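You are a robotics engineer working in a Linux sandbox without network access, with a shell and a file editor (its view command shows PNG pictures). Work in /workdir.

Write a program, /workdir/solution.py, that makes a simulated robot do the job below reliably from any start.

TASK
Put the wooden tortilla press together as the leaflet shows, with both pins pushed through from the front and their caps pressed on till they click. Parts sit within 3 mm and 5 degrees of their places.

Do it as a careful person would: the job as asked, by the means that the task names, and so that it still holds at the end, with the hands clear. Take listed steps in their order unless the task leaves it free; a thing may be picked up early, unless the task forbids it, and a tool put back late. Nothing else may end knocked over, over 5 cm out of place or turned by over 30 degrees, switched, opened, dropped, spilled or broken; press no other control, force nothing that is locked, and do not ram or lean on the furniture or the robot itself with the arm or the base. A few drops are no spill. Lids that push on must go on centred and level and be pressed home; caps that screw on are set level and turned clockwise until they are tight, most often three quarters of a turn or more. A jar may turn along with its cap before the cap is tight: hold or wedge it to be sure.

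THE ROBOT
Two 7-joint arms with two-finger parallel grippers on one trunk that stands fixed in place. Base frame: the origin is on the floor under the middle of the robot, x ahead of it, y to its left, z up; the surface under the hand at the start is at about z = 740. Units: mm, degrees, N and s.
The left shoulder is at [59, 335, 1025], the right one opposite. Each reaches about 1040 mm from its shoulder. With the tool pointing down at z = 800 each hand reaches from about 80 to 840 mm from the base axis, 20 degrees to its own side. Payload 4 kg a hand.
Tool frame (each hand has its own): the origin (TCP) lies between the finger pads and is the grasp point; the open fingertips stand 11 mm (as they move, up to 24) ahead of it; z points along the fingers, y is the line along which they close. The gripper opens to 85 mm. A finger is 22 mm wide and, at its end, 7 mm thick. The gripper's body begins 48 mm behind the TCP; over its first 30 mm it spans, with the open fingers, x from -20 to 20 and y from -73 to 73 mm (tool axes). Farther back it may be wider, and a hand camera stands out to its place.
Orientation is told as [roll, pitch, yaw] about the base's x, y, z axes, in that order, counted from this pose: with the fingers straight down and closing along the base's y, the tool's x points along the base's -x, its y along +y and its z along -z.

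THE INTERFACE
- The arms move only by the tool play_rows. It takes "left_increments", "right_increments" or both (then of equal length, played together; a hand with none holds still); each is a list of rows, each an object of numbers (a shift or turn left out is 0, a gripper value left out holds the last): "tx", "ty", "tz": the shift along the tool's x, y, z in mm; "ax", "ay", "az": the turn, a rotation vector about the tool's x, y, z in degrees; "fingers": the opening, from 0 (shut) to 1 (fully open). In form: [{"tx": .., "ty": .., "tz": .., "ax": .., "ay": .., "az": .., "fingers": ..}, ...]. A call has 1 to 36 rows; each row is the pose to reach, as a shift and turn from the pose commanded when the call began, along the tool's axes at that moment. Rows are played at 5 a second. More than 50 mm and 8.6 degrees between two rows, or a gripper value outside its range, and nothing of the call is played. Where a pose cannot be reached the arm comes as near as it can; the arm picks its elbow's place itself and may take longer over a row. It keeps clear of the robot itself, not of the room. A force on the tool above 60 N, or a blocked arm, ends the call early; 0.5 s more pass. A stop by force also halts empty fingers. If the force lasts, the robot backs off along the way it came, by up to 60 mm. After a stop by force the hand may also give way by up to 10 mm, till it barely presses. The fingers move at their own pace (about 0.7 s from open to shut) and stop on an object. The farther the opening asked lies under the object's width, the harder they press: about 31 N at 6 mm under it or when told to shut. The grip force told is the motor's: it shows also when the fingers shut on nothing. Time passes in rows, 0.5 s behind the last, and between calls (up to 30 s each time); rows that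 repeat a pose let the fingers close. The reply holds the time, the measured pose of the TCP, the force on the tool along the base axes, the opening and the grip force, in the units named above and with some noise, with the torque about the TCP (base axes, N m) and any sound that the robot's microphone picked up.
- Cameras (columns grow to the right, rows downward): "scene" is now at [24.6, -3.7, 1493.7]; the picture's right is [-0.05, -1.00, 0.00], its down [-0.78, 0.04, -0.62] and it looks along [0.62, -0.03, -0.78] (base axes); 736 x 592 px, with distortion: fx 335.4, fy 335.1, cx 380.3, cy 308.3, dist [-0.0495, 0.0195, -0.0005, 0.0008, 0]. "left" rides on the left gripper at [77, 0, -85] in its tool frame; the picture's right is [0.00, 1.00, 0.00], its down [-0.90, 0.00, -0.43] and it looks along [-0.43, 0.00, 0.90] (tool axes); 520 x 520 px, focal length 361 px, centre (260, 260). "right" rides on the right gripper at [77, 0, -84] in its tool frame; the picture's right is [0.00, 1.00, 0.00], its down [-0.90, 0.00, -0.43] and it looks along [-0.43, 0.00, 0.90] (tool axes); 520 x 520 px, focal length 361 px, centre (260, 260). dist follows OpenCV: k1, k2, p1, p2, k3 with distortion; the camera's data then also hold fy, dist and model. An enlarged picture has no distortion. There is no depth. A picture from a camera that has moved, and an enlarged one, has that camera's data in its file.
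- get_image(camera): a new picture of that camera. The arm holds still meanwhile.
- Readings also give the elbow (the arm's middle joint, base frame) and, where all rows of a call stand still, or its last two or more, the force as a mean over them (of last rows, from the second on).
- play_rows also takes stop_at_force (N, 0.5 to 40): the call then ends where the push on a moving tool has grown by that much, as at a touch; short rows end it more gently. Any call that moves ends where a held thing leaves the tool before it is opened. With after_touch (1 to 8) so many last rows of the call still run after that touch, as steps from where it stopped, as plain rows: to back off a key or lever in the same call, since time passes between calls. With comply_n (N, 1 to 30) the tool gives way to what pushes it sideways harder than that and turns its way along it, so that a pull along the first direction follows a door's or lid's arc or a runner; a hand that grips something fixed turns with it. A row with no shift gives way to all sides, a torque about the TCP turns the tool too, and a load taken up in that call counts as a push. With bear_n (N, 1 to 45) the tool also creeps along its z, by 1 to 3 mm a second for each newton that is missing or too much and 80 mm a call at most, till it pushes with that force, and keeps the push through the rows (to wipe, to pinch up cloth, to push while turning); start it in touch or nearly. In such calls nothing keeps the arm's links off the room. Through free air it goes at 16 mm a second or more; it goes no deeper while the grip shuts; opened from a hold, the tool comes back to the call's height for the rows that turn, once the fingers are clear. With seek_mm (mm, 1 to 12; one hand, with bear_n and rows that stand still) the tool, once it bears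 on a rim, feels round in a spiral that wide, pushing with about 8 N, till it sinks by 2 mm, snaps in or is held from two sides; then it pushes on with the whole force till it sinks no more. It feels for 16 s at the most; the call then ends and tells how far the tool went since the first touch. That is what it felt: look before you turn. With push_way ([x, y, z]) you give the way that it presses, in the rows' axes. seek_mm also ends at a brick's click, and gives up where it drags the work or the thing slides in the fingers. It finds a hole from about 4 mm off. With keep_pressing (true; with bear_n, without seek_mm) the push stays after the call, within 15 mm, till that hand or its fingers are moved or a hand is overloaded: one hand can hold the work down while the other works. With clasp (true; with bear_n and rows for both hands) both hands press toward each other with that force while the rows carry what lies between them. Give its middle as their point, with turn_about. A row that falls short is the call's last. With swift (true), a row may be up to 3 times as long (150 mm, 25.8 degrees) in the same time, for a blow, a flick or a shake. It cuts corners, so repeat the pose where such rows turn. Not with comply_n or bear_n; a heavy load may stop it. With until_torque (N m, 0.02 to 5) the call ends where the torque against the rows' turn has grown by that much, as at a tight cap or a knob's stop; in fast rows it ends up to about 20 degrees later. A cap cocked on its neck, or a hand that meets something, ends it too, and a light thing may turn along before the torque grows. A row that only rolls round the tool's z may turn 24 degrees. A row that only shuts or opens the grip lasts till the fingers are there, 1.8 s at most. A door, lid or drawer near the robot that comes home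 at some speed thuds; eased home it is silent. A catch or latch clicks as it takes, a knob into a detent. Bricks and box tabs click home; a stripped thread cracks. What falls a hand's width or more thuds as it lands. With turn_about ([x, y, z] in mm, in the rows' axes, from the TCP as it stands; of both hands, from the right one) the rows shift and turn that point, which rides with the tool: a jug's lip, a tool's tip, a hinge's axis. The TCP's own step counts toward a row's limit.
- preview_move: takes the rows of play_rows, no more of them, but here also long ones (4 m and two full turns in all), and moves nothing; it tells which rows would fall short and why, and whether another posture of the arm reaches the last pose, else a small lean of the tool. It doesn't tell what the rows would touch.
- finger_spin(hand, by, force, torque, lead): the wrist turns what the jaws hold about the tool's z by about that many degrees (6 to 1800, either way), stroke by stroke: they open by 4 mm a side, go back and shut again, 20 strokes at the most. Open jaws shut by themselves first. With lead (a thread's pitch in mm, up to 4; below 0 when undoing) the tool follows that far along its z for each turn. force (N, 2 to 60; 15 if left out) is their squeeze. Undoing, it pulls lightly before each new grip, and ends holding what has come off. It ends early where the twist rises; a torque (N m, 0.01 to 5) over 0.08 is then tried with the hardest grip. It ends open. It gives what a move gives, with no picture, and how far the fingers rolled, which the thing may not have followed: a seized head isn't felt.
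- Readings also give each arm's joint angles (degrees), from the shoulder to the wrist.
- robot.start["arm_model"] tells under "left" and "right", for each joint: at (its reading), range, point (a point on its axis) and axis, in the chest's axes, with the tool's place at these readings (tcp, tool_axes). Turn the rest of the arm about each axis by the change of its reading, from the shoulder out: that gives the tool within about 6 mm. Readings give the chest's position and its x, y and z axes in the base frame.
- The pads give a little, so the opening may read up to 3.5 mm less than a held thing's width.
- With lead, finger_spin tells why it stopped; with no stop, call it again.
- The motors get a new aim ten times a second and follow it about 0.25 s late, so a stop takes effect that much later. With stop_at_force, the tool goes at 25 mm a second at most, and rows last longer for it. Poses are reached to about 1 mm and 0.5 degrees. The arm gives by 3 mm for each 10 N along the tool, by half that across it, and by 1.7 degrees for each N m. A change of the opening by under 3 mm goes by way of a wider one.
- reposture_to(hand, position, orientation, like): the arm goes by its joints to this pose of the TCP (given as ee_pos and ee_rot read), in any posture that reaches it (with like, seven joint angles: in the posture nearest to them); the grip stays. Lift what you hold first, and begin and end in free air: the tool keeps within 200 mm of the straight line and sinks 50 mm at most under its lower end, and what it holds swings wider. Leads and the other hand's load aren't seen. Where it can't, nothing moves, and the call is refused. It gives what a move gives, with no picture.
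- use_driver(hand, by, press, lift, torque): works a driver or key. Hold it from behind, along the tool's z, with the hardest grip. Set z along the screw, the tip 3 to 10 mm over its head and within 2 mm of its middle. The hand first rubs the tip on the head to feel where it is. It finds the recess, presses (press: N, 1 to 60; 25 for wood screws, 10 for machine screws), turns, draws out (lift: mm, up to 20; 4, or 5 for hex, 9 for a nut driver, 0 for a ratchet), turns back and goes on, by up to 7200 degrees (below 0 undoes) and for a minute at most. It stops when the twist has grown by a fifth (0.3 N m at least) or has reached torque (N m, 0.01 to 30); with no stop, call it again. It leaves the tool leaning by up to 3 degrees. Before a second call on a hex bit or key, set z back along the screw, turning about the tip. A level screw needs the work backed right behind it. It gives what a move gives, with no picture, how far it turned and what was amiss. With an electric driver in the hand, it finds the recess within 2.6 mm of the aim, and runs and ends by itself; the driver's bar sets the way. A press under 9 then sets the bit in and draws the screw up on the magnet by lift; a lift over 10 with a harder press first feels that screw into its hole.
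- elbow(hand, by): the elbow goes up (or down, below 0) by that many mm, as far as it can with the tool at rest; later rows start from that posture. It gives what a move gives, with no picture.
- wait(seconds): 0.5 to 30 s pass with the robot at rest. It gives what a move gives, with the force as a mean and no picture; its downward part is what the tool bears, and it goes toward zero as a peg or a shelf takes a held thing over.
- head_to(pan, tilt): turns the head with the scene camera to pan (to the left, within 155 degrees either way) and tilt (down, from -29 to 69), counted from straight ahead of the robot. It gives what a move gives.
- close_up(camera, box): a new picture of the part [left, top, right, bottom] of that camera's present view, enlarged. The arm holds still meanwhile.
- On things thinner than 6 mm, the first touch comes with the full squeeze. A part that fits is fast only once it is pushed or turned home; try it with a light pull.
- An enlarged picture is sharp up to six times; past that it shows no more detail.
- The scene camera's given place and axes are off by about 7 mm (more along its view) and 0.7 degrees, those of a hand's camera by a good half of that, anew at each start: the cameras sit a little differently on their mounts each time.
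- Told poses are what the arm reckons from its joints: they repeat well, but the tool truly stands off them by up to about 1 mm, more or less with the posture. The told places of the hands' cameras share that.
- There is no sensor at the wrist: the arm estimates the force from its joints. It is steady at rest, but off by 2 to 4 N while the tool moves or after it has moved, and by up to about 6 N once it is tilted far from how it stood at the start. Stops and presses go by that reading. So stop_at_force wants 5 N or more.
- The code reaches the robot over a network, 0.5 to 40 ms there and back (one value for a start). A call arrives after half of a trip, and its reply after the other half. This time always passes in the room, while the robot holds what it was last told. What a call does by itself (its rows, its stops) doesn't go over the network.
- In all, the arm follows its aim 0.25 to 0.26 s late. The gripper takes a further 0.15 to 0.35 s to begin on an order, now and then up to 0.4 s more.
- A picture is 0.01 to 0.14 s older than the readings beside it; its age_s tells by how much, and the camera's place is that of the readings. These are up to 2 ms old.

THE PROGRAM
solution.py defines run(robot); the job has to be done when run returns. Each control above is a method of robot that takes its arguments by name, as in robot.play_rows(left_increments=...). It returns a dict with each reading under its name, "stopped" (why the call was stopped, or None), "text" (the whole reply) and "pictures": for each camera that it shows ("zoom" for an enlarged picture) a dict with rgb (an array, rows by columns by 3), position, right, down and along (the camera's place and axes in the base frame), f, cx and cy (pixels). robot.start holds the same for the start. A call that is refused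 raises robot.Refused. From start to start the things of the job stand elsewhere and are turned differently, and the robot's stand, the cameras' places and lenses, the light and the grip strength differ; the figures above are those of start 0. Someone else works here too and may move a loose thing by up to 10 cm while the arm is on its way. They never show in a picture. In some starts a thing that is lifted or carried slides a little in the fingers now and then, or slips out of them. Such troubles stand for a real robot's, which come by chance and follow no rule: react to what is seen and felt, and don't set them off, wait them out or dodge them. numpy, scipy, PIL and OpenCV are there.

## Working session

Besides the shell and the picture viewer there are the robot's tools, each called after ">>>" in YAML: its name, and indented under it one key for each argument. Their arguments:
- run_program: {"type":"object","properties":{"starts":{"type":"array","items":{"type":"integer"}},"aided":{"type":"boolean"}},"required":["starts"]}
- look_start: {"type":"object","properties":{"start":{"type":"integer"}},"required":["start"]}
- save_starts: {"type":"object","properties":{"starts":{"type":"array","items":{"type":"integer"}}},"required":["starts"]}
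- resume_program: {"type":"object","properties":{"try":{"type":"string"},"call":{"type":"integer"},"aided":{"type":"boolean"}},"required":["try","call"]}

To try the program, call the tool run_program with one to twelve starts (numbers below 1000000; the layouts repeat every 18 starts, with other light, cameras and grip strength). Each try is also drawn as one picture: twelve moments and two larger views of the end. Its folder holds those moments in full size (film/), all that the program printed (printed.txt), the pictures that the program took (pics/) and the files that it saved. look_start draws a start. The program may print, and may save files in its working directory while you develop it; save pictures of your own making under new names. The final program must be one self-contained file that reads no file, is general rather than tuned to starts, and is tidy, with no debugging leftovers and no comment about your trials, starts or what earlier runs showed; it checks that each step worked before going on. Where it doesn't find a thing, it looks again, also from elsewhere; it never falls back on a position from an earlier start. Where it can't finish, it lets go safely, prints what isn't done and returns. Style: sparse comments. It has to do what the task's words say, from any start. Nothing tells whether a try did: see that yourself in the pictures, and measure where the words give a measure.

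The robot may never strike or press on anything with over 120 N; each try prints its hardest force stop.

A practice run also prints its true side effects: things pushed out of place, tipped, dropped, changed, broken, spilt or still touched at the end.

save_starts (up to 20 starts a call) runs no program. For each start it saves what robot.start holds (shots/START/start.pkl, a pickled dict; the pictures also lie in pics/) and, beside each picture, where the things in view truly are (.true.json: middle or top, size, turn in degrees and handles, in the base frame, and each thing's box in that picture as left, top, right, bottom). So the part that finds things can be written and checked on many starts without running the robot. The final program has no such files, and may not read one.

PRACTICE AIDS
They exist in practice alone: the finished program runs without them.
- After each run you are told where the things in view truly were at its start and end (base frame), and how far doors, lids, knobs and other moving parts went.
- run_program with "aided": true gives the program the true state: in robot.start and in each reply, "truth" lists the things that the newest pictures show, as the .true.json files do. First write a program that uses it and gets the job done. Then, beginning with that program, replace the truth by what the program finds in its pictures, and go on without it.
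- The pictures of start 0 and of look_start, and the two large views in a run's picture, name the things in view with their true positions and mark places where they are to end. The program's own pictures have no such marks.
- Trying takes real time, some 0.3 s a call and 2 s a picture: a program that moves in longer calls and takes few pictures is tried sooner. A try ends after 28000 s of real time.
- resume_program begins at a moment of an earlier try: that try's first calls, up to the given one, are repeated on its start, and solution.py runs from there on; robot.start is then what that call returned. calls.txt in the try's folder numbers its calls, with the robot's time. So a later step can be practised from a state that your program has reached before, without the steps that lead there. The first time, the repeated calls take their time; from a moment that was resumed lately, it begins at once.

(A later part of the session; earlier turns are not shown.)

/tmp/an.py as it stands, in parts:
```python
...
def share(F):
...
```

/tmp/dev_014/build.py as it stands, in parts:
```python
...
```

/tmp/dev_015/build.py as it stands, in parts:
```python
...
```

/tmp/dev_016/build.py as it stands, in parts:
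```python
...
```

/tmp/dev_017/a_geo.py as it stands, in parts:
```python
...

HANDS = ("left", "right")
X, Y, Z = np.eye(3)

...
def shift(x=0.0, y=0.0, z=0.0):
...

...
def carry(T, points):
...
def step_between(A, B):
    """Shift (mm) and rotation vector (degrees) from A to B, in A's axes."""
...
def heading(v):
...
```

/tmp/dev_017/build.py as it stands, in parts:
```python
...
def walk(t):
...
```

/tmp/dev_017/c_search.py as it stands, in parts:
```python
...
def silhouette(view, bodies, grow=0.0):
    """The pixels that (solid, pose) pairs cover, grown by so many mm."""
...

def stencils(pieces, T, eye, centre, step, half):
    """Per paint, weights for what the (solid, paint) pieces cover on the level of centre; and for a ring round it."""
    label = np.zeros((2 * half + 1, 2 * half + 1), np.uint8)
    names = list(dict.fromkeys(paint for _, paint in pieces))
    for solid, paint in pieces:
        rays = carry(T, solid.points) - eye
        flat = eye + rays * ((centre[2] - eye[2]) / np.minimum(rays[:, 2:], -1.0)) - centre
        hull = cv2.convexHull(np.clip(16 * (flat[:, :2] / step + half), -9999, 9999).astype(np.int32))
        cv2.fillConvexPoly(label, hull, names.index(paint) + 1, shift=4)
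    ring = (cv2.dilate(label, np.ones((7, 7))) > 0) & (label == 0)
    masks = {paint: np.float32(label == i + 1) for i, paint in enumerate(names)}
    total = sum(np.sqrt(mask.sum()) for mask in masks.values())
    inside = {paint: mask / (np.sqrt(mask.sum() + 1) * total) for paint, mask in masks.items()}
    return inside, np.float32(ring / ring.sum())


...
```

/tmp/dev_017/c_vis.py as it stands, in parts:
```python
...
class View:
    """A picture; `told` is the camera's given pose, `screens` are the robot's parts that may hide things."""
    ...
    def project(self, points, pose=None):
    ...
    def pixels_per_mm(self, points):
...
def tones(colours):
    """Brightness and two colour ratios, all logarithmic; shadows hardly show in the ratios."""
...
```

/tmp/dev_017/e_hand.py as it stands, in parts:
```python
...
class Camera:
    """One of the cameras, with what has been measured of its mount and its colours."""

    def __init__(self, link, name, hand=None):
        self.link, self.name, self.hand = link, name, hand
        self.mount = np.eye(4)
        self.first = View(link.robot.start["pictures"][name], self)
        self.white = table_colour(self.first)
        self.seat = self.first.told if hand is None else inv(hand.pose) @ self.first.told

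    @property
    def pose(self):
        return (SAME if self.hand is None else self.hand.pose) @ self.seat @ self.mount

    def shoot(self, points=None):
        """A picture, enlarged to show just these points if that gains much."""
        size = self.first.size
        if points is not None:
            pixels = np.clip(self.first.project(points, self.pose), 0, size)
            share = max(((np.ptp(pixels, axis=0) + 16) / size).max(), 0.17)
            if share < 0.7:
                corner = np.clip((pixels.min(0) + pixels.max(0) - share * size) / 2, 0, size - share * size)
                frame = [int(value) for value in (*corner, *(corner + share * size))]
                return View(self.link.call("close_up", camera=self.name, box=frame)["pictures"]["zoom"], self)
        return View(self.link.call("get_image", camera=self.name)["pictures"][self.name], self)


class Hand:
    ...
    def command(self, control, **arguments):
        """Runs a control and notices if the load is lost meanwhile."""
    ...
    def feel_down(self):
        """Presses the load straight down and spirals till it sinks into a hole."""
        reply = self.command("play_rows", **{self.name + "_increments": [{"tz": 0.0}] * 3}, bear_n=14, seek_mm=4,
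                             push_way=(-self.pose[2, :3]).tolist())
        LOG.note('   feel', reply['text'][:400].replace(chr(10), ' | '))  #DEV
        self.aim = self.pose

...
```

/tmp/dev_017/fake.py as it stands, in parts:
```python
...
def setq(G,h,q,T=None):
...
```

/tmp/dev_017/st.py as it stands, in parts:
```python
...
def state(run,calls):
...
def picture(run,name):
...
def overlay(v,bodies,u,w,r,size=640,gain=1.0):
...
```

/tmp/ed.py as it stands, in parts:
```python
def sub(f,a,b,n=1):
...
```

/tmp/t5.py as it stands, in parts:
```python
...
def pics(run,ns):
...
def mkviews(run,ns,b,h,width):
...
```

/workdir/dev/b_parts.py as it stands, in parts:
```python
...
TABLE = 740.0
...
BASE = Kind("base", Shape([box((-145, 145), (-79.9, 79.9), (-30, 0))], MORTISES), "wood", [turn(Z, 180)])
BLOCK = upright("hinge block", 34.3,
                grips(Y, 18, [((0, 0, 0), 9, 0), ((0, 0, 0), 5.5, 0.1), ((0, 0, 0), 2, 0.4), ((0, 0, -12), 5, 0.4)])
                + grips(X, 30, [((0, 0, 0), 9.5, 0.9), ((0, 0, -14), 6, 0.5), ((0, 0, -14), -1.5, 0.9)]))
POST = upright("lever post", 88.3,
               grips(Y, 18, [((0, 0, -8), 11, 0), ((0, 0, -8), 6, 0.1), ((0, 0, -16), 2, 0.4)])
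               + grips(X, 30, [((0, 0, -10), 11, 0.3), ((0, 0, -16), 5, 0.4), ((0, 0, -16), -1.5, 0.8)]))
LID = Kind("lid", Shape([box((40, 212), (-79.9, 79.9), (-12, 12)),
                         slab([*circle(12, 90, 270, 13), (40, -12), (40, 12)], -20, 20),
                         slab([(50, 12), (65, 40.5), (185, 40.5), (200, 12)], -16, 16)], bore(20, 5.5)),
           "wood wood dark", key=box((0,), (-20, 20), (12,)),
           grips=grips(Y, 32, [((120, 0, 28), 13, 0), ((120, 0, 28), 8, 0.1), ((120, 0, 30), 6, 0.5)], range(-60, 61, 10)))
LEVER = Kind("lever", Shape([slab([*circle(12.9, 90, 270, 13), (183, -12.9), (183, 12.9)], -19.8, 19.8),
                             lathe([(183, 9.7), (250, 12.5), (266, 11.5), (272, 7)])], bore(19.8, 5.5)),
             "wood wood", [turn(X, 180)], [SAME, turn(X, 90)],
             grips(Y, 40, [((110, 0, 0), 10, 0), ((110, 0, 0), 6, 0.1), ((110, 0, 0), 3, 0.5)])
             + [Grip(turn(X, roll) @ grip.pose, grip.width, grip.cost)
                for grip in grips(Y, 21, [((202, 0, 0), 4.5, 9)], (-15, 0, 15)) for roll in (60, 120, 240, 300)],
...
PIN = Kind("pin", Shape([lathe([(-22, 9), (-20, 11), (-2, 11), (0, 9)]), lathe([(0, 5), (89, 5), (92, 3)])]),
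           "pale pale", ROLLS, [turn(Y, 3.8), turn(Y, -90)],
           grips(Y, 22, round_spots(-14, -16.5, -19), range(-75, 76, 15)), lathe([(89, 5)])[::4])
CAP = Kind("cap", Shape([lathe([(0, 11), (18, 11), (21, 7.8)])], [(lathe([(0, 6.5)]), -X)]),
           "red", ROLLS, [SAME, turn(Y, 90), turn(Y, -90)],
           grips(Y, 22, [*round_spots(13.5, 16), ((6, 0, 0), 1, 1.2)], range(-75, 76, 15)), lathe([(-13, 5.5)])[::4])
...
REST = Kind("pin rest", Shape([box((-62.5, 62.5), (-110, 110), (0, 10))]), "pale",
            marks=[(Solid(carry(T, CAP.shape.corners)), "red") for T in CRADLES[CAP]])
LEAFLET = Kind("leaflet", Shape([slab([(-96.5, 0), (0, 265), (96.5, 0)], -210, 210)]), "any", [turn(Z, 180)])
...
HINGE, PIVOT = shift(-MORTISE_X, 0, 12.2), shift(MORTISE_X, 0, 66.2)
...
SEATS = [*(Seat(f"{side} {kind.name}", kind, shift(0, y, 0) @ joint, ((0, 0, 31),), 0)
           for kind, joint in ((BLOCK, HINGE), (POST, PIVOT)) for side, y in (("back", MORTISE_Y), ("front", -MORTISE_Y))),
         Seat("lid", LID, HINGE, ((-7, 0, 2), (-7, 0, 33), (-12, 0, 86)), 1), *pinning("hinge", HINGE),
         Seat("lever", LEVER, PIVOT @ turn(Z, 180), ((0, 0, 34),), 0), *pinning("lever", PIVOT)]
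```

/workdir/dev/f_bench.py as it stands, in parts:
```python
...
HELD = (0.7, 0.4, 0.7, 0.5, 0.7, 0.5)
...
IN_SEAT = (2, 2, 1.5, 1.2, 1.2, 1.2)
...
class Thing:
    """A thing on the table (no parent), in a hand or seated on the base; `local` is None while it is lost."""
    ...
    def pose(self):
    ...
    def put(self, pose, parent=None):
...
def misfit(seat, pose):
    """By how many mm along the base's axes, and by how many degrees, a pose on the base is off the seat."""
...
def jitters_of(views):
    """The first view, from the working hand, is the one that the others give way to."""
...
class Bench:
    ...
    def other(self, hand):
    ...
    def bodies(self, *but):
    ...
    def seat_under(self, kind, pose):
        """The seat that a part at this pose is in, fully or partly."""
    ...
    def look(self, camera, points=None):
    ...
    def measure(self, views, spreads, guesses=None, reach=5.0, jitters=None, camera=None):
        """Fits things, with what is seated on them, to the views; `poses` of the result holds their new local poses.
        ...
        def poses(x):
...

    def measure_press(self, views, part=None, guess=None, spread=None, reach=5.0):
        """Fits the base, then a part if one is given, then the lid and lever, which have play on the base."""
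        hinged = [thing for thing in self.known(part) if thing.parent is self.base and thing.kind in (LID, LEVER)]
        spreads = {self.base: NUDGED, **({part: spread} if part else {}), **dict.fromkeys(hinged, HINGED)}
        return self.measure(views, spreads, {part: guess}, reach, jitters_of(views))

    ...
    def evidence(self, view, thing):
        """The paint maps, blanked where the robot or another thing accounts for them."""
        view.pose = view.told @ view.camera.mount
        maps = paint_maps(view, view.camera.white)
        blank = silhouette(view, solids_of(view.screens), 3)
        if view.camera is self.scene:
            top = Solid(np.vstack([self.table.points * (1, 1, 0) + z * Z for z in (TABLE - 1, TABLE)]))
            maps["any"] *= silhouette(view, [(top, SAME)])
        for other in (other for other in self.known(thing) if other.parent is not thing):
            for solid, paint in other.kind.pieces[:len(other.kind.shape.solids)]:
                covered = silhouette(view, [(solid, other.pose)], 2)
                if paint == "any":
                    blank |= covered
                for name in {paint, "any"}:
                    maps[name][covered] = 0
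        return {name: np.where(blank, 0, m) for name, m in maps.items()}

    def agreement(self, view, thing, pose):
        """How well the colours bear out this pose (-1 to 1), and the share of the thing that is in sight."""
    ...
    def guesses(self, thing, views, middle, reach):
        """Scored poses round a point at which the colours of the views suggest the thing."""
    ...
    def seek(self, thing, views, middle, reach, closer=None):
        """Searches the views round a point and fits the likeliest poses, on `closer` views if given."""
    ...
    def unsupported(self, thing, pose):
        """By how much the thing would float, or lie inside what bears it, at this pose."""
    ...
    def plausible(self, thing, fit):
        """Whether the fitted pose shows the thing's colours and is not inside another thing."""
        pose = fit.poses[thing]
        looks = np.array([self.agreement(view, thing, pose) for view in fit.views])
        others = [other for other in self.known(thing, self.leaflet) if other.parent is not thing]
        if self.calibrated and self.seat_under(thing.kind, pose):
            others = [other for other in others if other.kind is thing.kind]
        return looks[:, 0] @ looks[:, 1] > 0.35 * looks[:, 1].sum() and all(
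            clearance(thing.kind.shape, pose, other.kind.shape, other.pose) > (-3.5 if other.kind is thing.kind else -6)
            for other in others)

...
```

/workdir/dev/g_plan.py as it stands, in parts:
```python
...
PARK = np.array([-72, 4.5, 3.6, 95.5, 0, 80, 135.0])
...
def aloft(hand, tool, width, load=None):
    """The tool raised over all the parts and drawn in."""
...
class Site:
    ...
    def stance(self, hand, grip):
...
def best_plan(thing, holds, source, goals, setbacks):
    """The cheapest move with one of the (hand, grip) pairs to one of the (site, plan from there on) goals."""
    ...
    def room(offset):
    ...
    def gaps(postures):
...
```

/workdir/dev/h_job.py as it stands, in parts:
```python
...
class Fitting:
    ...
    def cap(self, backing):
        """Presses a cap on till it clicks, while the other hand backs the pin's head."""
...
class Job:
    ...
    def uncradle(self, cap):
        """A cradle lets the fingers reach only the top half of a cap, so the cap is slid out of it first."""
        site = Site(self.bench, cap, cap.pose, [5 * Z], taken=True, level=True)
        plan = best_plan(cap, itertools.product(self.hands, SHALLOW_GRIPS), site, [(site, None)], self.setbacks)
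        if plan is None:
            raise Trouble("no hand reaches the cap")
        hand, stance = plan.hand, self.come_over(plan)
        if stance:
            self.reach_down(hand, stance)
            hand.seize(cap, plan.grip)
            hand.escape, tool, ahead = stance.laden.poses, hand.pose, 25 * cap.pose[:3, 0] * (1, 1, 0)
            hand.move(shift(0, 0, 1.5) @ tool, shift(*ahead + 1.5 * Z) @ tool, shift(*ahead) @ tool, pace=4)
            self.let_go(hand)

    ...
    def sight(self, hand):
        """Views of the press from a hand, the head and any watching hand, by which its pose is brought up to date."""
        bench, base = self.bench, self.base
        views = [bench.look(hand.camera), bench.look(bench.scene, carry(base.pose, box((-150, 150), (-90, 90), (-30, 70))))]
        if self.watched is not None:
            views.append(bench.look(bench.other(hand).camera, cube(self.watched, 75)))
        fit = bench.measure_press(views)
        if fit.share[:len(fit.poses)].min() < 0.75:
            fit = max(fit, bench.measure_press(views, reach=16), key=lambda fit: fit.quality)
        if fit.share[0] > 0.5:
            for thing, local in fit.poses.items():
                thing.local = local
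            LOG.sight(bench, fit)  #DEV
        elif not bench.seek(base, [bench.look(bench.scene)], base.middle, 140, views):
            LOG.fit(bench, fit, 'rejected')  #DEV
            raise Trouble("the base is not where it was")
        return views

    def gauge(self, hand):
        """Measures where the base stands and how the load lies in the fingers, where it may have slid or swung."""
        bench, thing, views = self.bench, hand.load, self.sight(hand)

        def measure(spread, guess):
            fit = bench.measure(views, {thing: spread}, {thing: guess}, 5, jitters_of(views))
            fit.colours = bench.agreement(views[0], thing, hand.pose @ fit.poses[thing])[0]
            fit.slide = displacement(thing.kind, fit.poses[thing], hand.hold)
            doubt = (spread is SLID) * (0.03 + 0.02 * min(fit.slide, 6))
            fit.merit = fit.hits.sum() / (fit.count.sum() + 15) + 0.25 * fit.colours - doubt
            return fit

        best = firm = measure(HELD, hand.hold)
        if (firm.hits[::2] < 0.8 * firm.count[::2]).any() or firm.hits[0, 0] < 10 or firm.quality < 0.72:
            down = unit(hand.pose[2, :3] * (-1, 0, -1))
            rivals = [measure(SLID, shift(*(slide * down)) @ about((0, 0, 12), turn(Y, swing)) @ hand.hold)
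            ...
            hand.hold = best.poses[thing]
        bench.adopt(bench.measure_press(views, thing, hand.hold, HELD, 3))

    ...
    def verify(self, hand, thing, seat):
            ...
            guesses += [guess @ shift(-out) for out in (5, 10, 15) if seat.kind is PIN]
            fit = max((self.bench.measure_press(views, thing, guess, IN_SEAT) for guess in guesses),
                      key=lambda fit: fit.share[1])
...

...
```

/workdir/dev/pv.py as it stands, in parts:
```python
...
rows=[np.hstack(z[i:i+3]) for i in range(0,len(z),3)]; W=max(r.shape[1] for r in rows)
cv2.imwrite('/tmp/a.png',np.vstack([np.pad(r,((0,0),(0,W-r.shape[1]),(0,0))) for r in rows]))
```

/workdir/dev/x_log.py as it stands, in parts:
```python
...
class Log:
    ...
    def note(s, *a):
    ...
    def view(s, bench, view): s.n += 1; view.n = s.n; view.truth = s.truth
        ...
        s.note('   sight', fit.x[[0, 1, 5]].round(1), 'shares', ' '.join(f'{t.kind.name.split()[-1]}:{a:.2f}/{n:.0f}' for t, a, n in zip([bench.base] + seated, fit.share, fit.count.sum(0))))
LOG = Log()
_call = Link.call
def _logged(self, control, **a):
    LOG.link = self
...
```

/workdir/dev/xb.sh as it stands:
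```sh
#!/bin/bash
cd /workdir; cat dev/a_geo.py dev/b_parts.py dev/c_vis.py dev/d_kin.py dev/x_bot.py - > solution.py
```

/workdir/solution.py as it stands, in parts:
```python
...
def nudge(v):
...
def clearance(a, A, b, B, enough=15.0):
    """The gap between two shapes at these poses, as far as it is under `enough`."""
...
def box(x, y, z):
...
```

```bash
cd /workdir/dev; export PYTHONPATH=$PYTHONPATH:.:/tmp; cat > /tmp/t7.py <<'E'
from t5 import *
out=[]
for c,ns in ((212,(79,)),(424,(163,)),(218,(82,))):
    job,b=state('018_start320',c)
    v=View(picture('018_start320',pics('018_start320',ns)[0]),b.scene); v.screens=[x for h in b.hands for x in h.bodies()]
    light=tones(v.smooth)[...,0]/0.6
    cov=silhouette(v,[(REST.shape.solids[0],b.rest.pose)])
    print(v.pixels_per_mm(b.rest.middle), np.percentile(light[cov],[5,25,50,75,95]))
    d=light-np.median(light[cov])
    g=np.hypot(cv2.Sobel(light,cv2.CV_32F,1,0),cv2.Sobel(light,cv2.CV_32F,0,1))/8*v.pixels_per_mm(b.rest.middle)
    u,w=v.project(b.rest.middle).astype(int); r=170
    cut=lambda m:cv2.resize(m[max(0,w-r):w+r,max(0,u-r):u+r],(480,480))
    out.append(np.hstack([cut(v.rgb[...,::-1]),*[cut(np.dstack([np.clip(m,0,255).astype(np.uint8)]*3)) for m in (128+d*500,g*4000)]]))
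cv2.imwrite('/tmp/a.png',np.vstack(out[:2]))
E
python3 /tmp/t7.py
```

```text
1.077943290742934 [4.16 4.92 5.1  5.17 5.24]
1.0496489581684278 [4.22 5.03 5.14 5.18 5.24]
1.0534466552115607 [4.15 4.92 5.11 5.17 5.24]
```

View /tmp/a.png

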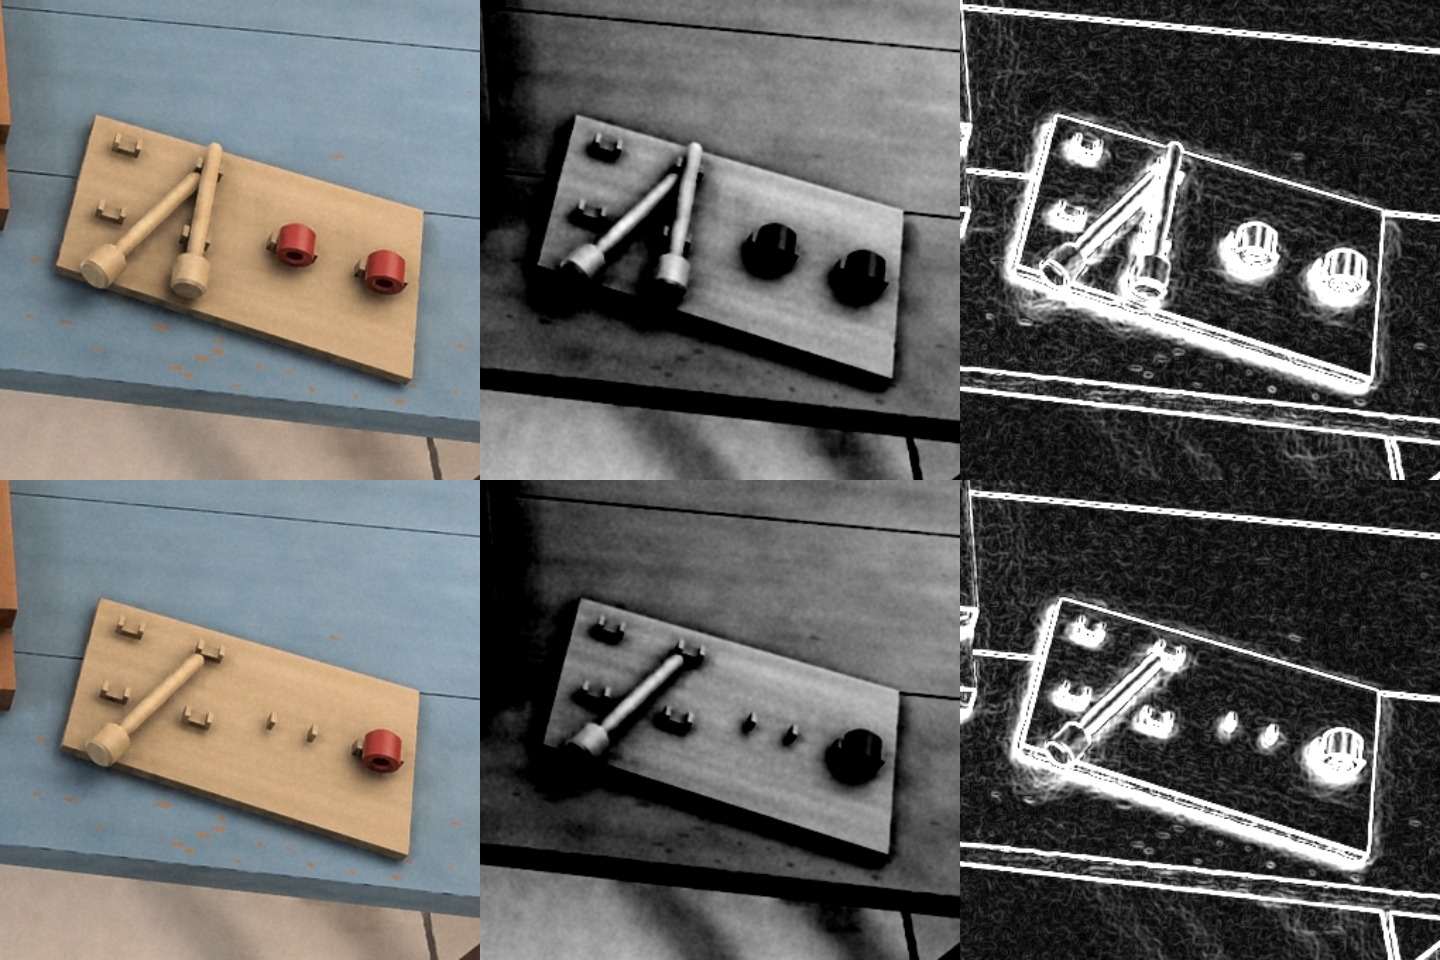

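```bash
cd /workdir/dev; export PYTHONPATH=$PYTHONPATH:.:/tmp; cp -r /workdir/dev /tmp/dev_018; python3 - <<'E'
from ed import sub
sub('c_search.py','''def stencils(''','''def ridges(view, point):
    """How sure each pixel is to lie on a rod's lit top, between its shaded flanks, from -1 to 1."""
    size = int(np.clip(9 * view.pixels_per_mm(point), 2, 40)) * 2 + 1
    disc = cv2.getStructuringElement(cv2.MORPH_ELLIPSE, (size, size))
    return np.clip(cv2.morphologyEx(tones(view.smooth)[..., 0], cv2.MORPH_TOPHAT, disc) / 0.04 - 0.6, -1, 1)


def stencils(''')
sub('f_bench.py','''                for name in {paint, "any"}:
                    maps[name][covered] = 0
''','''                for name in {paint, "any"}:
                    maps[name][covered] = 0
                if other is self.rest and thing.kind is PIN:
                    maps[paint][covered] = ridges(view, other.middle)[covered]
''')
sub('f_bench.py','''        if self.calibrated and self.seat_under(thing.kind, pose):
            others = [other for other in others if other.kind is thing.kind]
''','''        if self.calibrated and self.seat_under(thing.kind, pose):
            others = [other for other in others if other.kind is thing.kind]
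        elif thing.tumbled and self.unsupported(thing, pose) > 12:
            return False
''')
sub('f_bench.py','''whether the fitted pose shows''' .replace('whether','Whether')+''' the thing's colours and is not inside another thing."""''','''Whether the fitted pose shows the thing's colours, and neither floats nor is inside another thing."""''')
E
cat > /tmp/t8.py <<'E'
from t5 import *
out=[]
LOG.pics=False
for c,ns in ((212,(79,)),(424,(163,)),(218,(82,)),(431,(166,)),(218,(83,84,85))):
    job,b=state('018_start320',c)
    vs=[View(picture('018_start320',n),b.scene) for n in pics('018_start320',ns)]
    for v in vs: v.screens=[x for h in b.hands for x in h.bodies()]
    th=[t for t in b.things if t.kind is PIN and t.local is None][0]
    t0=time.time(); ok=b.seek(th,vs,np.r_[carry(th.last_seen,PIN.shape.middle)[:2],TABLE+20],170); print(c,ok,time.time()-t0, ok and (th.middle,heading(th.pose[:3,0])))
    v=vs[-1]; u,w=v.project(b.rest.middle).astype(int)
    if ok: out.append(overlay(v,[(PIN.shape,th.pose)],u,w,min(150,u,w,v.size[1]-w-1),480)[...,::-1])
cv2.imwrite('/tmp/a.png',np.hstack(out[:4]))
E
python3 /tmp/t8.py
```

```text
seek pin [0.4, 0.28, 0.25, 0.24, 0.24, 0.36] 156 0.78
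fit  ['scene'] q 0.78 [0.78] pin at [ 451.6 -185.5  758.4] yaw -41.0 dx [-2.8  1.3 -0.   0.   0.   1.4] sd [0.8 0.6 1.  0.6 0.6 0.8] sh 0.78/72
212 True 4.203579902648926 (array([ 451.6 , -185.5 ,  758.37]), np.float64(-40.95002669830296))
seek pin [0.48, 0.45, 0.34, 0.25, 0.46, 0.19] 156 0.54
fit  ['scene'] q 0.54 [0.54] pin at [ 391.9 -145.4  798. ] yaw -25.5 dx [ 0.1 -0.4  0.  -0.  -0.  -0.9] sd [1.  1.2 1.  0.6 0.5 3.5] sh 0.54/30
424 True 4.181335210800171 (array([ 391.86, -145.41,  798.  ]), np.float64(-25.529839738883798))
seek pin [0.37, 0.28, 0.24, 0.23, 0.22, 0.21, 0.2, 0.45] 160 0.75
fit  ['scene'] q 0.75 [0.75] pin at [ 451.2 -186.1  758.4] yaw -41.6 dx [-2.  -0.5  0.  -0.  -0.   0.7] sd [0.8 0.6 1.  0.6 0.6 0.9] sh 0.75/68
218 True 4.461437463760376 (array([ 451.23, -186.14,  758.39]), np.float64(-41.593219990056895))
seek pin [0.45, 0.45, 0.34, 0.25, 0.46, 0.17] 156 0.55
fit  ['scene'] q 0.55 [0.55] pin at [ 391.9 -145.5  798. ] yaw -25.9 dx [ 0.1 -0.   0.  -0.  -0.  -0.4] sd [1.  1.2 1.  0.6 0.5 3.5] sh 0.55/30
431 True 4.321052551269531 (array([ 391.93, -145.45,  798.  ]), np.float64(-25.9234459377547))
seek pin [0.46, 0.29, 0.28, 0.24, 0.24, 0.45] 156 0.65
fit  ['scene', 'scene', 'scene'] q 0.65 [0.   0.67 0.63] pin at [ 451.6 -185.4  758.4] yaw -40.7 dx [-1.6  0.2 -0.   0.   0.   1.6] sd [0.7 0.5 1.  0.6 0.5 0.8] sh 0.65/146
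218 True 11.06218409538269 (array([ 451.59, -185.39,  758.36]), np.float64(-40.7264623332213))
```

View /tmp/a.png

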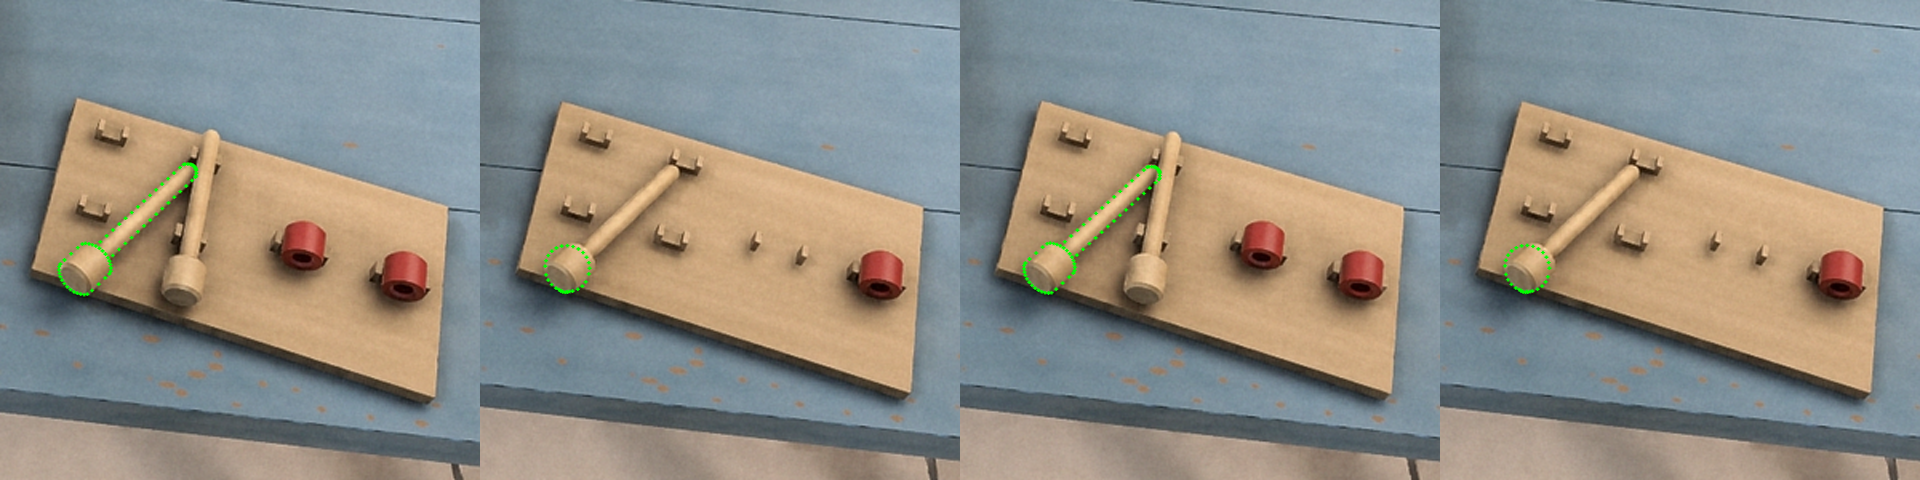

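```bash
cd /workdir/dev; export PYTHONPATH=$PYTHONPATH:.:/tmp; cat > /tmp/t9.py <<'E'
from t5 import *
LOG.pics=False; LOG.verbose=True
c,ns=424,(163,)
job,b=state('018_start320',c)
for h in b.hands: setq(G,h,PARK)
vs=[View(picture('018_start320',n),b.scene) for n in pics('018_start320',ns)]
for v in vs: v.screens=[x for h in b.hands for x in h.bodies()]
th=[t for t in b.things if t.kind is PIN and t.local is None][0]; print(th.last_seen)
for s,p in b.guesses(th,vs,np.r_[carry(th.last_seen,PIN.shape.middle)[:2],TABLE+20],170): print(round(s,2),carry(p,PIN.shape.middle),p[:3,0])
b.seek(th,vs,np.r_[carry(th.last_seen,PIN.shape.middle)[:2],TABLE+20],170)
E
python3 /tmp/t9.py | head -26 | cut -c1-200;  python3 /tmp/t9.py | tail -1
```

```text
[[   0.39   -0.1     0.91  377.96]
 [  -0.18    0.97    0.18 -138.71]
 [  -0.9    -0.24    0.36  829.54]
 [   0.      0.      0.      1.  ]]
0.48 [ 465.62 -198.12  758.39] [-0.72  0.69 -0.07]
0.45 [ 461.01 -193.51  758.39] [ 0.74 -0.67 -0.07]
0.34 [ 444.85 -193.51  806.82] [0. 0. 1.]
0.32 [ 470.24 -147.34  758.39] [-0.94  0.33 -0.07]
0.25 [ 477.16 -209.66  758.39] [ 0.83 -0.56 -0.07]
0.46 [ 391.76 -145.03  798.  ] [ 0.39 -0.18 -0.9 ]
0.19 [700.02   6.92 781.55] [ 0.07 -1.   -0.  ]
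   try 0.48 0.42 0.66 [-1.57  0.79 -0.01  0.    0.    0.06] [array([0.78, 1.  ])] True
   try 0.48 0.43 0.54 [-1.13  0.53 -0.54  0.43  0.16  0.19] [array([0.78, 1.  ])] True
   try 0.45 0.37 0.6 [ 0.14 -1.21 -0.    0.    0.   -0.58] [array([0.92, 1.  ])] True
   try 0.45 0.42 0.53 [ 0.65 -2.02  0.43 -1.   -0.93 -1.56] [array([0.9, 1. ])] True
   try 0.34 0.22 0.39 [-1.75 -0.88 -0.01  0.01 -0.01 -0.06] [array([0.87, 1.  ])] True
   try 0.34 0.25 0.31 [ 1.12  0.24  0.2  -1.51 -2.55  0.06] [array([0.9, 1. ])] True
   try 0.32 0.39 0.55 [ 1.52 -1.72  0.01 -0.   -0.01  1.8 ] [array([0.92, 1.  ])] True
   try 0.32 0.37 0.42 [ 1.03 -1.43  0.31  0.16  0.78  1.85] [array([0.93, 1.  ])] True
   try 0.25 0.25 0.37 [-2.87  2.95 -0.02 -0.   -0.    0.33] [array([0.73, 1.  ])] True
   try 0.25 0.28 0.24 [-1.88  2.42 -0.78 -0.89 -1.08  0.28] [array([0.67, 1.  ])] True
   try 0.46 0.54 0.77 [ 0.11 -0.37  0.   -0.01 -0.01 -0.89] [array([0.93, 0.98])] True
   try 0.46 0.53 0.56 [ 0.08 -0.51  0.05 -0.5   0.11 -0.24] [array([0.93, 0.99])] True
   try 0.19 0.3 0.39 [ 2.56 -3.06  0.02  0.01  0.   -1.72] [array([0.64, 0.11])] False
   try 0.19 0.5 0.01 [ 1.   -0.17  0.45  1.42  0.1  -1.58] [array([0.72, 0.1 ])] False
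   try 0.46 0.47 0.43 [ 2.8  -1.98  0.89 -1.15  0.76 -0.51] [array([0.94, 0.98])] True
fit  ['scene'] q 0.54 [0.54] pin at [ 391.9 -145.4  798. ] yaw -25.5 dx [ 0.1 -0.4  0.  -0.  -0.  -0.9] sd [1.  1.2 1.  0.6 0.5 3.5] sh 0.54/30
```

```bash
cd /workdir/dev; export PYTHONPATH=$PYTHONPATH:.:/tmp; for r in 13 16; do sed -i -E "s/int\(np.clip\([0-9]+ \* view.pixels_per_mm\(point\)/int(np.clip($r * view.pixels_per_mm(point)/" c_search.py; echo R $r; python3 /tmp/t8.py | grep -v "^fit" | cut -c1-150; done
```

```text
R 13
seek pin [0.47, 0.47, 0.45, 0.43, 0.42, 0.37, 0.33, 0.32, 0.3, 0.29, 0.28, 0.28, 0.36] 170 0.77
212 True 4.830287933349609 (array([ 451.58, -185.48,  758.39]), np.float64(-40.945231765602216))
seek pin [0.41, 0.38, 0.35, 0.34, 0.32, 0.32, 0.31, 0.3, 0.3, 0.28, 0.27, 0.24, 0.46, 0.19] 172 0.75
424 True 4.923380136489868 (array([ 451.77, -186.03,  758.39]), np.float64(-41.18448805686464))
seek pin [0.41, 0.4, 0.38, 0.34, 0.34, 0.32, 0.28, 0.28, 0.27, 0.26, 0.26, 0.25, 0.45] 170 0.75
218 True 4.658637523651123 (array([ 451.21, -186.13,  758.4 ]), np.float64(-41.59879268962523))
seek pin [0.39, 0.36, 0.34, 0.33, 0.33, 0.3, 0.3, 0.27, 0.24, 0.24, 0.23, 0.23, 0.46, 0.17] 172 0.73
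431 True 4.76384711265564 (array([ 451.95, -185.94,  758.38]), np.float64(-41.04018686068361))
seek pin [0.44, 0.42, 0.38, 0.37, 0.35, 0.29, 0.28, 0.28, 0.27, 0.26, 0.25, 0.24, 0.45] 170 0.66
218 True 11.496877670288086 (array([ 451.59, -185.4 ,  758.36]), np.float64(-40.73704835737755))
R 16
seek pin [0.51, 0.5, 0.43, 0.43, 0.43, 0.42, 0.41, 0.4, 0.39, 0.35, 0.33, 0.33, 0.36] 170 None
212 False 4.095271348953247 False
seek pin [0.47, 0.4, 0.38, 0.38, 0.33, 0.33, 0.33, 0.32, 0.3, 0.29, 0.29, 0.29, 0.46, 0.19] 172 0.75
424 True 4.5692102909088135 (array([ 451.77, -186.03,  758.39]), np.float64(-41.18448805686464))
seek pin [0.5, 0.44, 0.42, 0.41, 0.39, 0.38, 0.38, 0.37, 0.36, 0.34, 0.34, 0.33, 0.45] 170 None
218 False 4.262705087661743 False
seek pin [0.49, 0.41, 0.39, 0.38, 0.35, 0.32, 0.31, 0.3, 0.3, 0.3, 0.29, 0.29, 0.46, 0.17] 172 0.73
431 True 4.709654331207275 (array([ 451.92, -185.96,  758.39]), np.float64(-41.072648446992))
seek pin [0.53, 0.43, 0.41, 0.4, 0.4, 0.39, 0.39, 0.37, 0.37, 0.35, 0.34, 0.34, 0.45] 170 None
218 False 10.534181356430054 False
```

```bash
cd /workdir/dev; export PYTHONPATH=$PYTHONPATH:.:/tmp; sed -i -E "s/int\(np.clip\([0-9]+ \* view.pixels_per_mm\(point\)/int(np.clip(12 * view.pixels_per_mm(point)/" c_search.py; python3 /tmp/t8.py | grep -v "^fit" | grep -v ^seek | cut -c1-150; cat > /tmp/t10.py <<'E'
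from t5 import *
job,b=state('018_start315',404); h=b.hands[1]; vs=mkviews('018_start315',(143,144),b,h,40); lid=b.things[1]
b.base.put(shift(-75,15,0)@b.base.pose); start=b.base.local,lid.local
for reach in (5,16,25):
    b.base.local,lid.local=start
    for i in range(3):
        t0=time.time(); f=b.measure_press(vs,reach=reach); print(reach,i,round(f.quality,2),f.share.round(2),f.x[:12],round(time.time()-t0,1))
        for t,l in f.poses.items(): t.local=l
E
python3 /tmp/t10.py
```

```text
212 True 4.643242120742798 (array([ 451.58, -185.48,  758.39]), np.float64(-40.945231765602216))
424 True 4.863889932632446 (array([ 451.77, -186.03,  758.39]), np.float64(-41.18448805686464))
218 True 4.916298866271973 (array([ 451.21, -186.13,  758.4 ]), np.float64(-41.59879268962523))
431 True 4.8748438358306885 (array([ 451.95, -185.94,  758.38]), np.float64(-41.04018686068361))
218 True 11.782139301300049 (array([ 451.59, -185.4 ,  758.36]), np.float64(-40.73704835737755))
5 0 0.58 [0.31 0.85 0.17 0.28 0.64 0.42 0.43] [ 3.52 -1.58 -0.05  0.   -0.    0.57 -0.16 -1.41 -0.13  0.04  0.03 -0.34] 0.3
5 1 0.61 [0.28 0.85 0.37 0.24 0.6  0.67 0.68] [ 2.03 -1.11 -0.01 -0.   -0.    1.05 -0.7  -1.92 -0.08  0.02  0.02 -1.05] 0.3
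5 2 0.63 [0.34 0.84 0.4  0.23 0.71 0.83 0.82] [ 1.8  -0.32  0.02  0.    0.    0.96 -0.08 -1.59 -0.08  0.02 -0.   -0.96] 0.3
16 0 0.61 [0.27 0.86 0.34 0.24 0.6  0.64 0.59] [ 5.3  -2.55 -0.04  0.   -0.    1.51 -0.78 -3.12 -0.16  0.03  0.04 -1.28] 0.4
16 1 0.84 [0.94 0.85 0.74 0.92 0.84 0.73 0.45] [ 5.78 -1.44  0.05  0.    0.    2.89 -0.74 -5.17 -0.12  0.04  0.02 -2.89] 0.4
16 2 0.84 [0.95 0.83 0.83 0.89 0.84 0.78 0.44] [ 0.21 -0.09  0.01  0.01 -0.01  0.06 -0.1  -0.17 -0.02  0.04 -0.02 -0.07] 0.4
25 0 0.63 [0.32 0.86 0.37 0.21 0.71 0.72 0.81] [ 6.28 -2.68 -0.03  0.    0.    2.04 -0.77 -3.98 -0.17  0.03  0.04 -1.8 ] 0.5
25 1 0.83 [0.94 0.84 0.72 0.92 0.84 0.74 0.45] [ 4.84 -1.32  0.05  0.01 -0.    2.38 -0.75 -4.34 -0.11  0.04  0.02 -2.37] 0.5
25 2 0.84 [0.95 0.83 0.83 0.89 0.84 0.78 0.45] [ 0.17 -0.09  0.01  0.01 -0.01  0.05 -0.1  -0.14 -0.02  0.04 -0.01 -0.06] 0.5
```

```bash
cd /workdir/dev; export PYTHONPATH=$PYTHONPATH:.:/tmp; python3 - <<'E'
from ed import sub
sub('f_bench.py','def measure_press(self, views, part=None, guess=None, spread=None, reach=5.0):','def measure_press(self, views, part=None, spread=None, guesses=None, reach=5.0):')
sub('f_bench.py','return self.measure(views, spreads, {part: guess}, reach, jitters_of(views))','return self.measure(views, spreads, guesses, reach, jitters_of(views))')
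sub('h_job.py','''        fit = bench.measure_press(views)
        if fit.share[:len(fit.poses)].min() < 0.75:
            fit = max(fit, bench.measure_press(views, reach=16), key=lambda fit: fit.quality)
''','''        fit = wider = bench.measure_press(views)
        for _ in range(3):
            if fit.share[:len(fit.poses)].min() < 0.75:
                wider = bench.measure_press(views, guesses=wider.poses, reach=16)
                fit = max(fit, wider, key=lambda fit: fit.quality)
''')
sub('h_job.py','bench.measure_press(views, thing, hand.hold, HELD, 3)','bench.measure_press(views, thing, HELD, {thing: hand.hold}, 3)')
sub('h_job.py','self.bench.measure_press(views, thing, guess, IN_SEAT) for guess in guesses','self.bench.measure_press(views, thing, IN_SEAT, {thing: guess}) for guess in guesses')
sub('h_job.py','''            hand.escape, tool, ahead = stance.laden.poses, hand.pose, 25 * cap.pose[:3, 0] * (1, 1, 0)
''','''            tool, ahead = hand.pose, 25 * cap.pose[:3, 0] * (1, 1, 0)
            hand.escape = [shift(*ahead + 40 * Z) @ tool]
''')
E
grep -n "measure_press" *.py; cat > /tmp/t10.py <<'E'
from t5 import *
job,b=state('018_start315',404); h=b.hands[1]; vs=mkviews('018_start315',(143,144),b,h,40); lid=b.things[1]
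b.base.put(shift(-75,15,0)@b.base.pose); start=b.base.local,lid.local
it=iter(vs); b.look=lambda *a:next(it)
job.sight(h)
print(step_between(start[0],b.base.local),misfit(SEATS[4],lid.local))
E
python3 /tmp/t10.py
```

```text
f_bench.py:168:    def measure_press(self, views, part=None, spread=None, guesses=None, reach=5.0):
h_job.py:412:        fit = wider = bench.measure_press(views)
h_job.py:415:                wider = bench.measure_press(views, guesses=wider.poses, reach=16)
h_job.py:450:        bench.adopt(bench.measure_press(views, thing, HELD, {thing: hand.hold}, 3))
h_job.py:493:            fit = max((self.bench.measure_press(views, thing, IN_SEAT, {thing: guess}) for guess in guesses),
   sight [ 7.5 -2.3  3.8] shares base:0.93/319 lid:0.85/716 post:0.74/130 post:0.92/73 block:0.84/57 block:0.70/44 pin:0.42/77
[ 1.6  11.56  0.01 -0.   -0.    4.38] (array([-1.  ,  0.04, -0.27]), np.float64(4.001770071982927))
```

```bash
cd /workdir/dev; python3 build.py final; cd ..; grep -n -E "LOG|DEV|truth|open\(|import " solution.py; awk 'length>130{c++} END{print c" lines over 130"}' solution.py; awk 'length>125{print FILENAME":"NR": "length}' solution.py | head -30; python3 - <<'E'
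import ast,re,collections
s=open('/workdir/solution.py').read(); t=ast.parse(s)
names=collections.Counter(re.findall(r'[A-Za-z_]\w*',s))
for n in ast.walk(t):
    if isinstance(n,(ast.FunctionDef,ast.ClassDef)) and names[n.name]<2: print('unused def',n.name)
    if isinstance(n,ast.Name) and isinstance(n.ctx,ast.Store) and names[n.id]<2: print('unused name',n.id,n.lineno)
    if isinstance(n,ast.Attribute) and isinstance(n.ctx,ast.Store) and not any(isinstance(m,ast.Attribute) and m.attr==n.attr and isinstance(m.ctx,ast.Load) for m in ast.walk(t)): print('unused attr',n.attr,n.lineno)
for f in ast.walk(t):
    if isinstance(f,ast.FunctionDef):
        st={n.id for n in ast.walk(f) if isinstance(n,ast.Name) and isinstance(n.ctx,ast.Store)}|{a.arg for a in f.args.args}
        ld={n.id for n in ast.walk(f) if isinstance(n,ast.Name) and isinstance(n.ctx,ast.Load)}
        u=st-ld-{'_','self'}
        if u: print(f.name,u)
E
```

```text
2316 lines
2:import copy
3:import functools
4:import itertools
5:import re
6:from collections import Counter, namedtuple
8:import cv2
9:import numpy as np
10:from scipy.spatial import ConvexHull
11:from scipy.spatial.distance import cdist
12:from scipy.spatial.transform import Rotation
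1 lines over 130
solution.py:1007: 127
solution.py:1056: 126
solution.py:1198: 129
solution.py:1610: 133
unused name HANDS 14
unused def force
feel_down {'reply'}
```

```bash
cd /workdir/dev; export PYTHONPATH=$PYTHONPATH:.:/tmp; for n in 1007 1056 1198 1610; do sed -n ${n}p ../solution.py; done; python3 - <<'E'
from ed import sub
sub('a_geo.py','HANDS = ("left", "right")\n','')
sub('e_hand.py','''    @property
    def force(self):
        return np.array(self.link.readings[self.name + "_ft_force"], float)

''','')
sub('x_log.py','LOG = Log()\n','LOG = Log()\nHand.force = property(lambda self: np.array(self.link.readings[self.name + "_ft_force"], float))\n')
sub('e_hand.py','''        reply = self.command("play_rows", **{self.name + "_increments": [{"tz": 0.0}] * 3}, bear_n=14, seek_mm=4,
                             push_way=(-self.pose[2, :3]).tolist())
        LOG.note('   feel', reply['text'][:400].replace(chr(10), ' | '))  #DEV
''','''        self.command("play_rows", **{self.name + "_increments": [{"tz": 0.0}] * 3}, bear_n=14, seek_mm=4,
                     push_way=(-self.pose[2, :3]).tolist())
        LOG.note('   feel', self.link.readings['text'][:400].replace(chr(10), ' | '))  #DEV
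''')
E
grep -n HANDS *.py | head; python3 build.py final; awk 'length>120{print NR": "length": "$0}' ../solution.py
```

```text
        self.things = [Thing(kind) for kind in (BASE, LID, REST, LEVER, LEAFLET, POST, POST, BLOCK, BLOCK, PIN, PIN, CAP, CAP)]
            return [(view.told @ view.camera.mount @ nudge(errors[-1] + error), bodies) for view, error in zip(views, errors)]
            starts = [(fit.score, self.leaning(thing, fit, share * chance.normal(0, (8, 8, 0, 13, 13, 8)))) for fit in leads * 6]
    slants = [slant * carry(turn(Z, bearing), pin[:3, 0]) for slant in (-64, -52, -38, 38, 52, 64) for bearing in range(-50, 51, 25)]
meas2.py:39:for h in HANDS:
meas3.py:13:for h in HANDS: obj(make_b2,'m1 m2 y1 y2 hx hy'.split(),'base hole',h,[shift(449.4,-23,770)@turn(Z,-81.1)],dof=(2,2,2,.01,.01,1),reaches=(2,1.5,1,1,.7,.7))
x_bot.py:11:        s.arm = {h: Arm(model[h], shift(*robot.start['chest position']), sd) for h, sd in zip(HANDS, (1, -1))}
x_bot.py:12:        s.cmd = {h: s.pose(h) for h in HANDS}
x_bot.py:41:        s.log.append(dict(name=name, cam=cam, pic=pc, truth=r.get('truth'), tools={h: s.pose(h) for h in HANDS}, widths={h: s.last[h+'_width'] for h in HANDS}))
x_collect.py:4:    for h, sd in zip(HANDS, (1, -1)):
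2311 lines
272: 123:     return [((x, 0, 0), depth, cost + 0.1 * i) for i, x in enumerate(xs) for depth, cost in ((8, 0), (5.5, 0.1), (3, 0.6))]
289: 123:            grips=grips(Y, 32, [((120, 0, 28), 13, 0), ((120, 0, 28), 8, 0.1), ((120, 0, 30), 6, 0.5)], range(-60, 61, 10)))
325: 123:            for kind, joint in ((BLOCK, HINGE), (POST, PIVOT)) for side, y in (("back", MORTISE_Y), ("front", -MORTISE_Y))),
693: 122:         elbow = out * way + np.sqrt(self.upper ** 2 - out ** 2) * (np.cos(swing) * up + np.sin(swing) * np.cross(way, up))
1002: 127:         self.things = [Thing(kind) for kind in (BASE, LID, REST, LEVER, LEAFLET, POST, POST, BLOCK, BLOCK, PIN, PIN, CAP, CAP)]
1045: 121:             return {thing: about(pivots[thing], nudge(v)) @ starts[thing] for thing, v in zip(spreads, x.reshape(-1, 6))}
1051: 126:             return [(view.told @ view.camera.mount @ nudge(errors[-1] + error), bodies) for view, error in zip(views, errors)]
1193: 129:             starts = [(fit.score, self.leaning(thing, fit, share * chance.normal(0, (8, 8, 0, 13, 13, 8)))) for fit in leads * 6]
1222: 121:         return abs(min(height, *(clearance(thing.kind.shape, pose, *body) for body in self.bodies(thing, self.leaflet))))
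1274: 121:         return [self.look(self.scene, box((270, 950), (y - 230, y + 230), (TABLE, TABLE + 60))) for y in (380, 30, -320)]
1560: 125:         ways = [shift(0, 0, 12) @ tool, aloft(hand, shift(0, 0, 40) @ tool, 0)], [end, aloft(hand, shift(0, 0, 40) @ end, 0)]
1579: 122:                                      for T in tween([base, shift(*offset) @ base], 15) for body, gap in zip(loose, room)):
1605: 133:     slants = [slant * carry(turn(Z, bearing), pin[:3, 0]) for slant in (-64, -52, -38, 38, 52, 64) for bearing in range(-50, 51, 25)]
1650: 123:         return hand.arm.room(b).min() > 2 and (gaps(np.linspace(a, b, int(np.abs(b - a).max() / 2.5) + 1)) >= wanted).all()
2033: 125:         return best_plan(thing, itertools.product(self.hands, thing.kind.grips), sites[1], [(sites[0], None)], self.setbacks)
2070: 124:         views = [bench.look(hand.camera), bench.look(bench.scene, carry(base.pose, box((-150, 150), (-90, 90), (-30, 70))))]
```

```bash
cd /workdir/dev; export PYTHONPATH=$PYTHONPATH:.:/tmp; python3 - <<'E'
from ed import sub
sub('b_parts.py','''    return [((x, 0, 0), depth, cost + 0.1 * i) for i, x in enumerate(xs) for depth, cost in ((8, 0), (5.5, 0.1), (3, 0.6))]''',
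'''    return [((x, 0, 0), depth, cost + 0.1 * i)
            for i, x in enumerate(xs) for depth, cost in ((8, 0), (5.5, 0.1), (3, 0.6))]''')
sub('b_parts.py','''((120, 0, 30), 6, 0.5)], range(-60, 61, 10)))''','''((120, 0, 30), 6, 0.5)],
                       range(-60, 61, 10)))''')
sub('b_parts.py','''(POST, PIVOT)) for side, y in''','''(POST, PIVOT))
           for side, y in''')
sub('d_kin.py','''        elbow = out * way + np.sqrt(self.upper ** 2 - out ** 2) * (np.cos(swing) * up + np.sin(swing) * np.cross(way, up))''',
'''        aside = np.cos(swing) * up + np.sin(swing) * np.cross(way, up)
        elbow = out * way + np.sqrt(self.upper ** 2 - out ** 2) * aside''')
sub('f_bench.py','''        self.things = [Thing(kind) for kind in (BASE, LID, REST, LEVER, LEAFLET, POST, POST, BLOCK, BLOCK, PIN, PIN, CAP, CAP)]''',
'''        kinds = BASE, LID, REST, LEVER, LEAFLET, POST, POST, BLOCK, BLOCK, PIN, PIN, CAP, CAP
        self.things = [Thing(kind) for kind in kinds]''')
sub('f_bench.py','''@ starts[thing] for thing, v in zip(spreads''','''@ starts[thing]
                    for thing, v in zip(spreads''')
sub('f_bench.py','''nudge(errors[-1] + error), bodies) for view''','''nudge(errors[-1] + error), bodies)
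                    for view''')
sub('f_bench.py','''13, 13, 8)))) for fit in leads * 6]''','''13, 13, 8))))
                      for fit in leads * 6]''')
sub('f_bench.py','''        return abs(min(height, *(clearance(thing.kind.shape, pose, *body) for body in self.bodies(thing, self.leaflet))))''',
'''        gaps = [clearance(thing.kind.shape, pose, *body) for body in self.bodies(thing, self.leaflet)]
        return abs(min([height, *gaps]))''')
sub('f_bench.py','''TABLE + 60))) for y in (380''','''TABLE + 60)))
                for y in (380''')
sub('g_plan.py','''        ways = [shift(0, 0, 12) @ tool, aloft(hand, shift(0, 0, 40) @ tool, 0)], [end, aloft(hand, shift(0, 0, 40) @ end, 0)]''',
'''        ways = ([shift(0, 0, 12) @ tool, aloft(hand, shift(0, 0, 40) @ tool, 0)],
                [end, aloft(hand, shift(0, 0, 40) @ end, 0)])''')
sub('g_plan.py','''@ base], 15) for body, gap in''','''@ base], 15)
                                     for body, gap in''')
sub('g_plan.py','''pin[:3, 0]) for slant in (-64''','''pin[:3, 0])
              for slant in (-64''')
sub('g_plan.py','''        return hand.arm.room(b).min() > 2 and (gaps(np.linspace(a, b, int(np.abs(b - a).max() / 2.5) + 1)) >= wanted).all()''',
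'''        steps = int(np.abs(b - a).max() / 2.5) + 1
        return hand.arm.room(b).min() > 2 and (gaps(np.linspace(a, b, steps)) >= wanted).all()''')
sub('h_job.py','''        return best_plan(thing, itertools.product(self.hands, thing.kind.grips), sites[1], [(sites[0], None)], self.setbacks)''',
'''        holds = itertools.product(self.hands, thing.kind.grips)
        return best_plan(thing, holds, sites[1], [(sites[0], None)], self.setbacks)''')
sub('h_job.py','''        views = [bench.look(hand.camera), bench.look(bench.scene, carry(base.pose, box((-150, 150), (-90, 90), (-30, 70))))]''',
'''        press = carry(base.pose, box((-150, 150), (-90, 90), (-30, 70)))
        views = [bench.look(hand.camera), bench.look(bench.scene, press)]''')
E
python3 build.py final; awk 'length>120{print NR": "length": "$0}' ../solution.py; python3 /tmp/t10.py; python3 /tmp/t8.py | tail -1
```

```text
2327 lines
   sight [ 7.5 -2.3  3.8] shares base:0.93/319 lid:0.85/716 post:0.74/130 post:0.92/73 block:0.84/57 block:0.70/44 pin:0.42/77
[ 1.6  11.56  0.01 -0.   -0.    4.38] (array([-1.  ,  0.04, -0.27]), np.float64(4.001770071982927))
218 True 12.208009481430054 (array([ 451.59, -185.4 ,  758.36]), np.float64(-40.73704835737755))
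```

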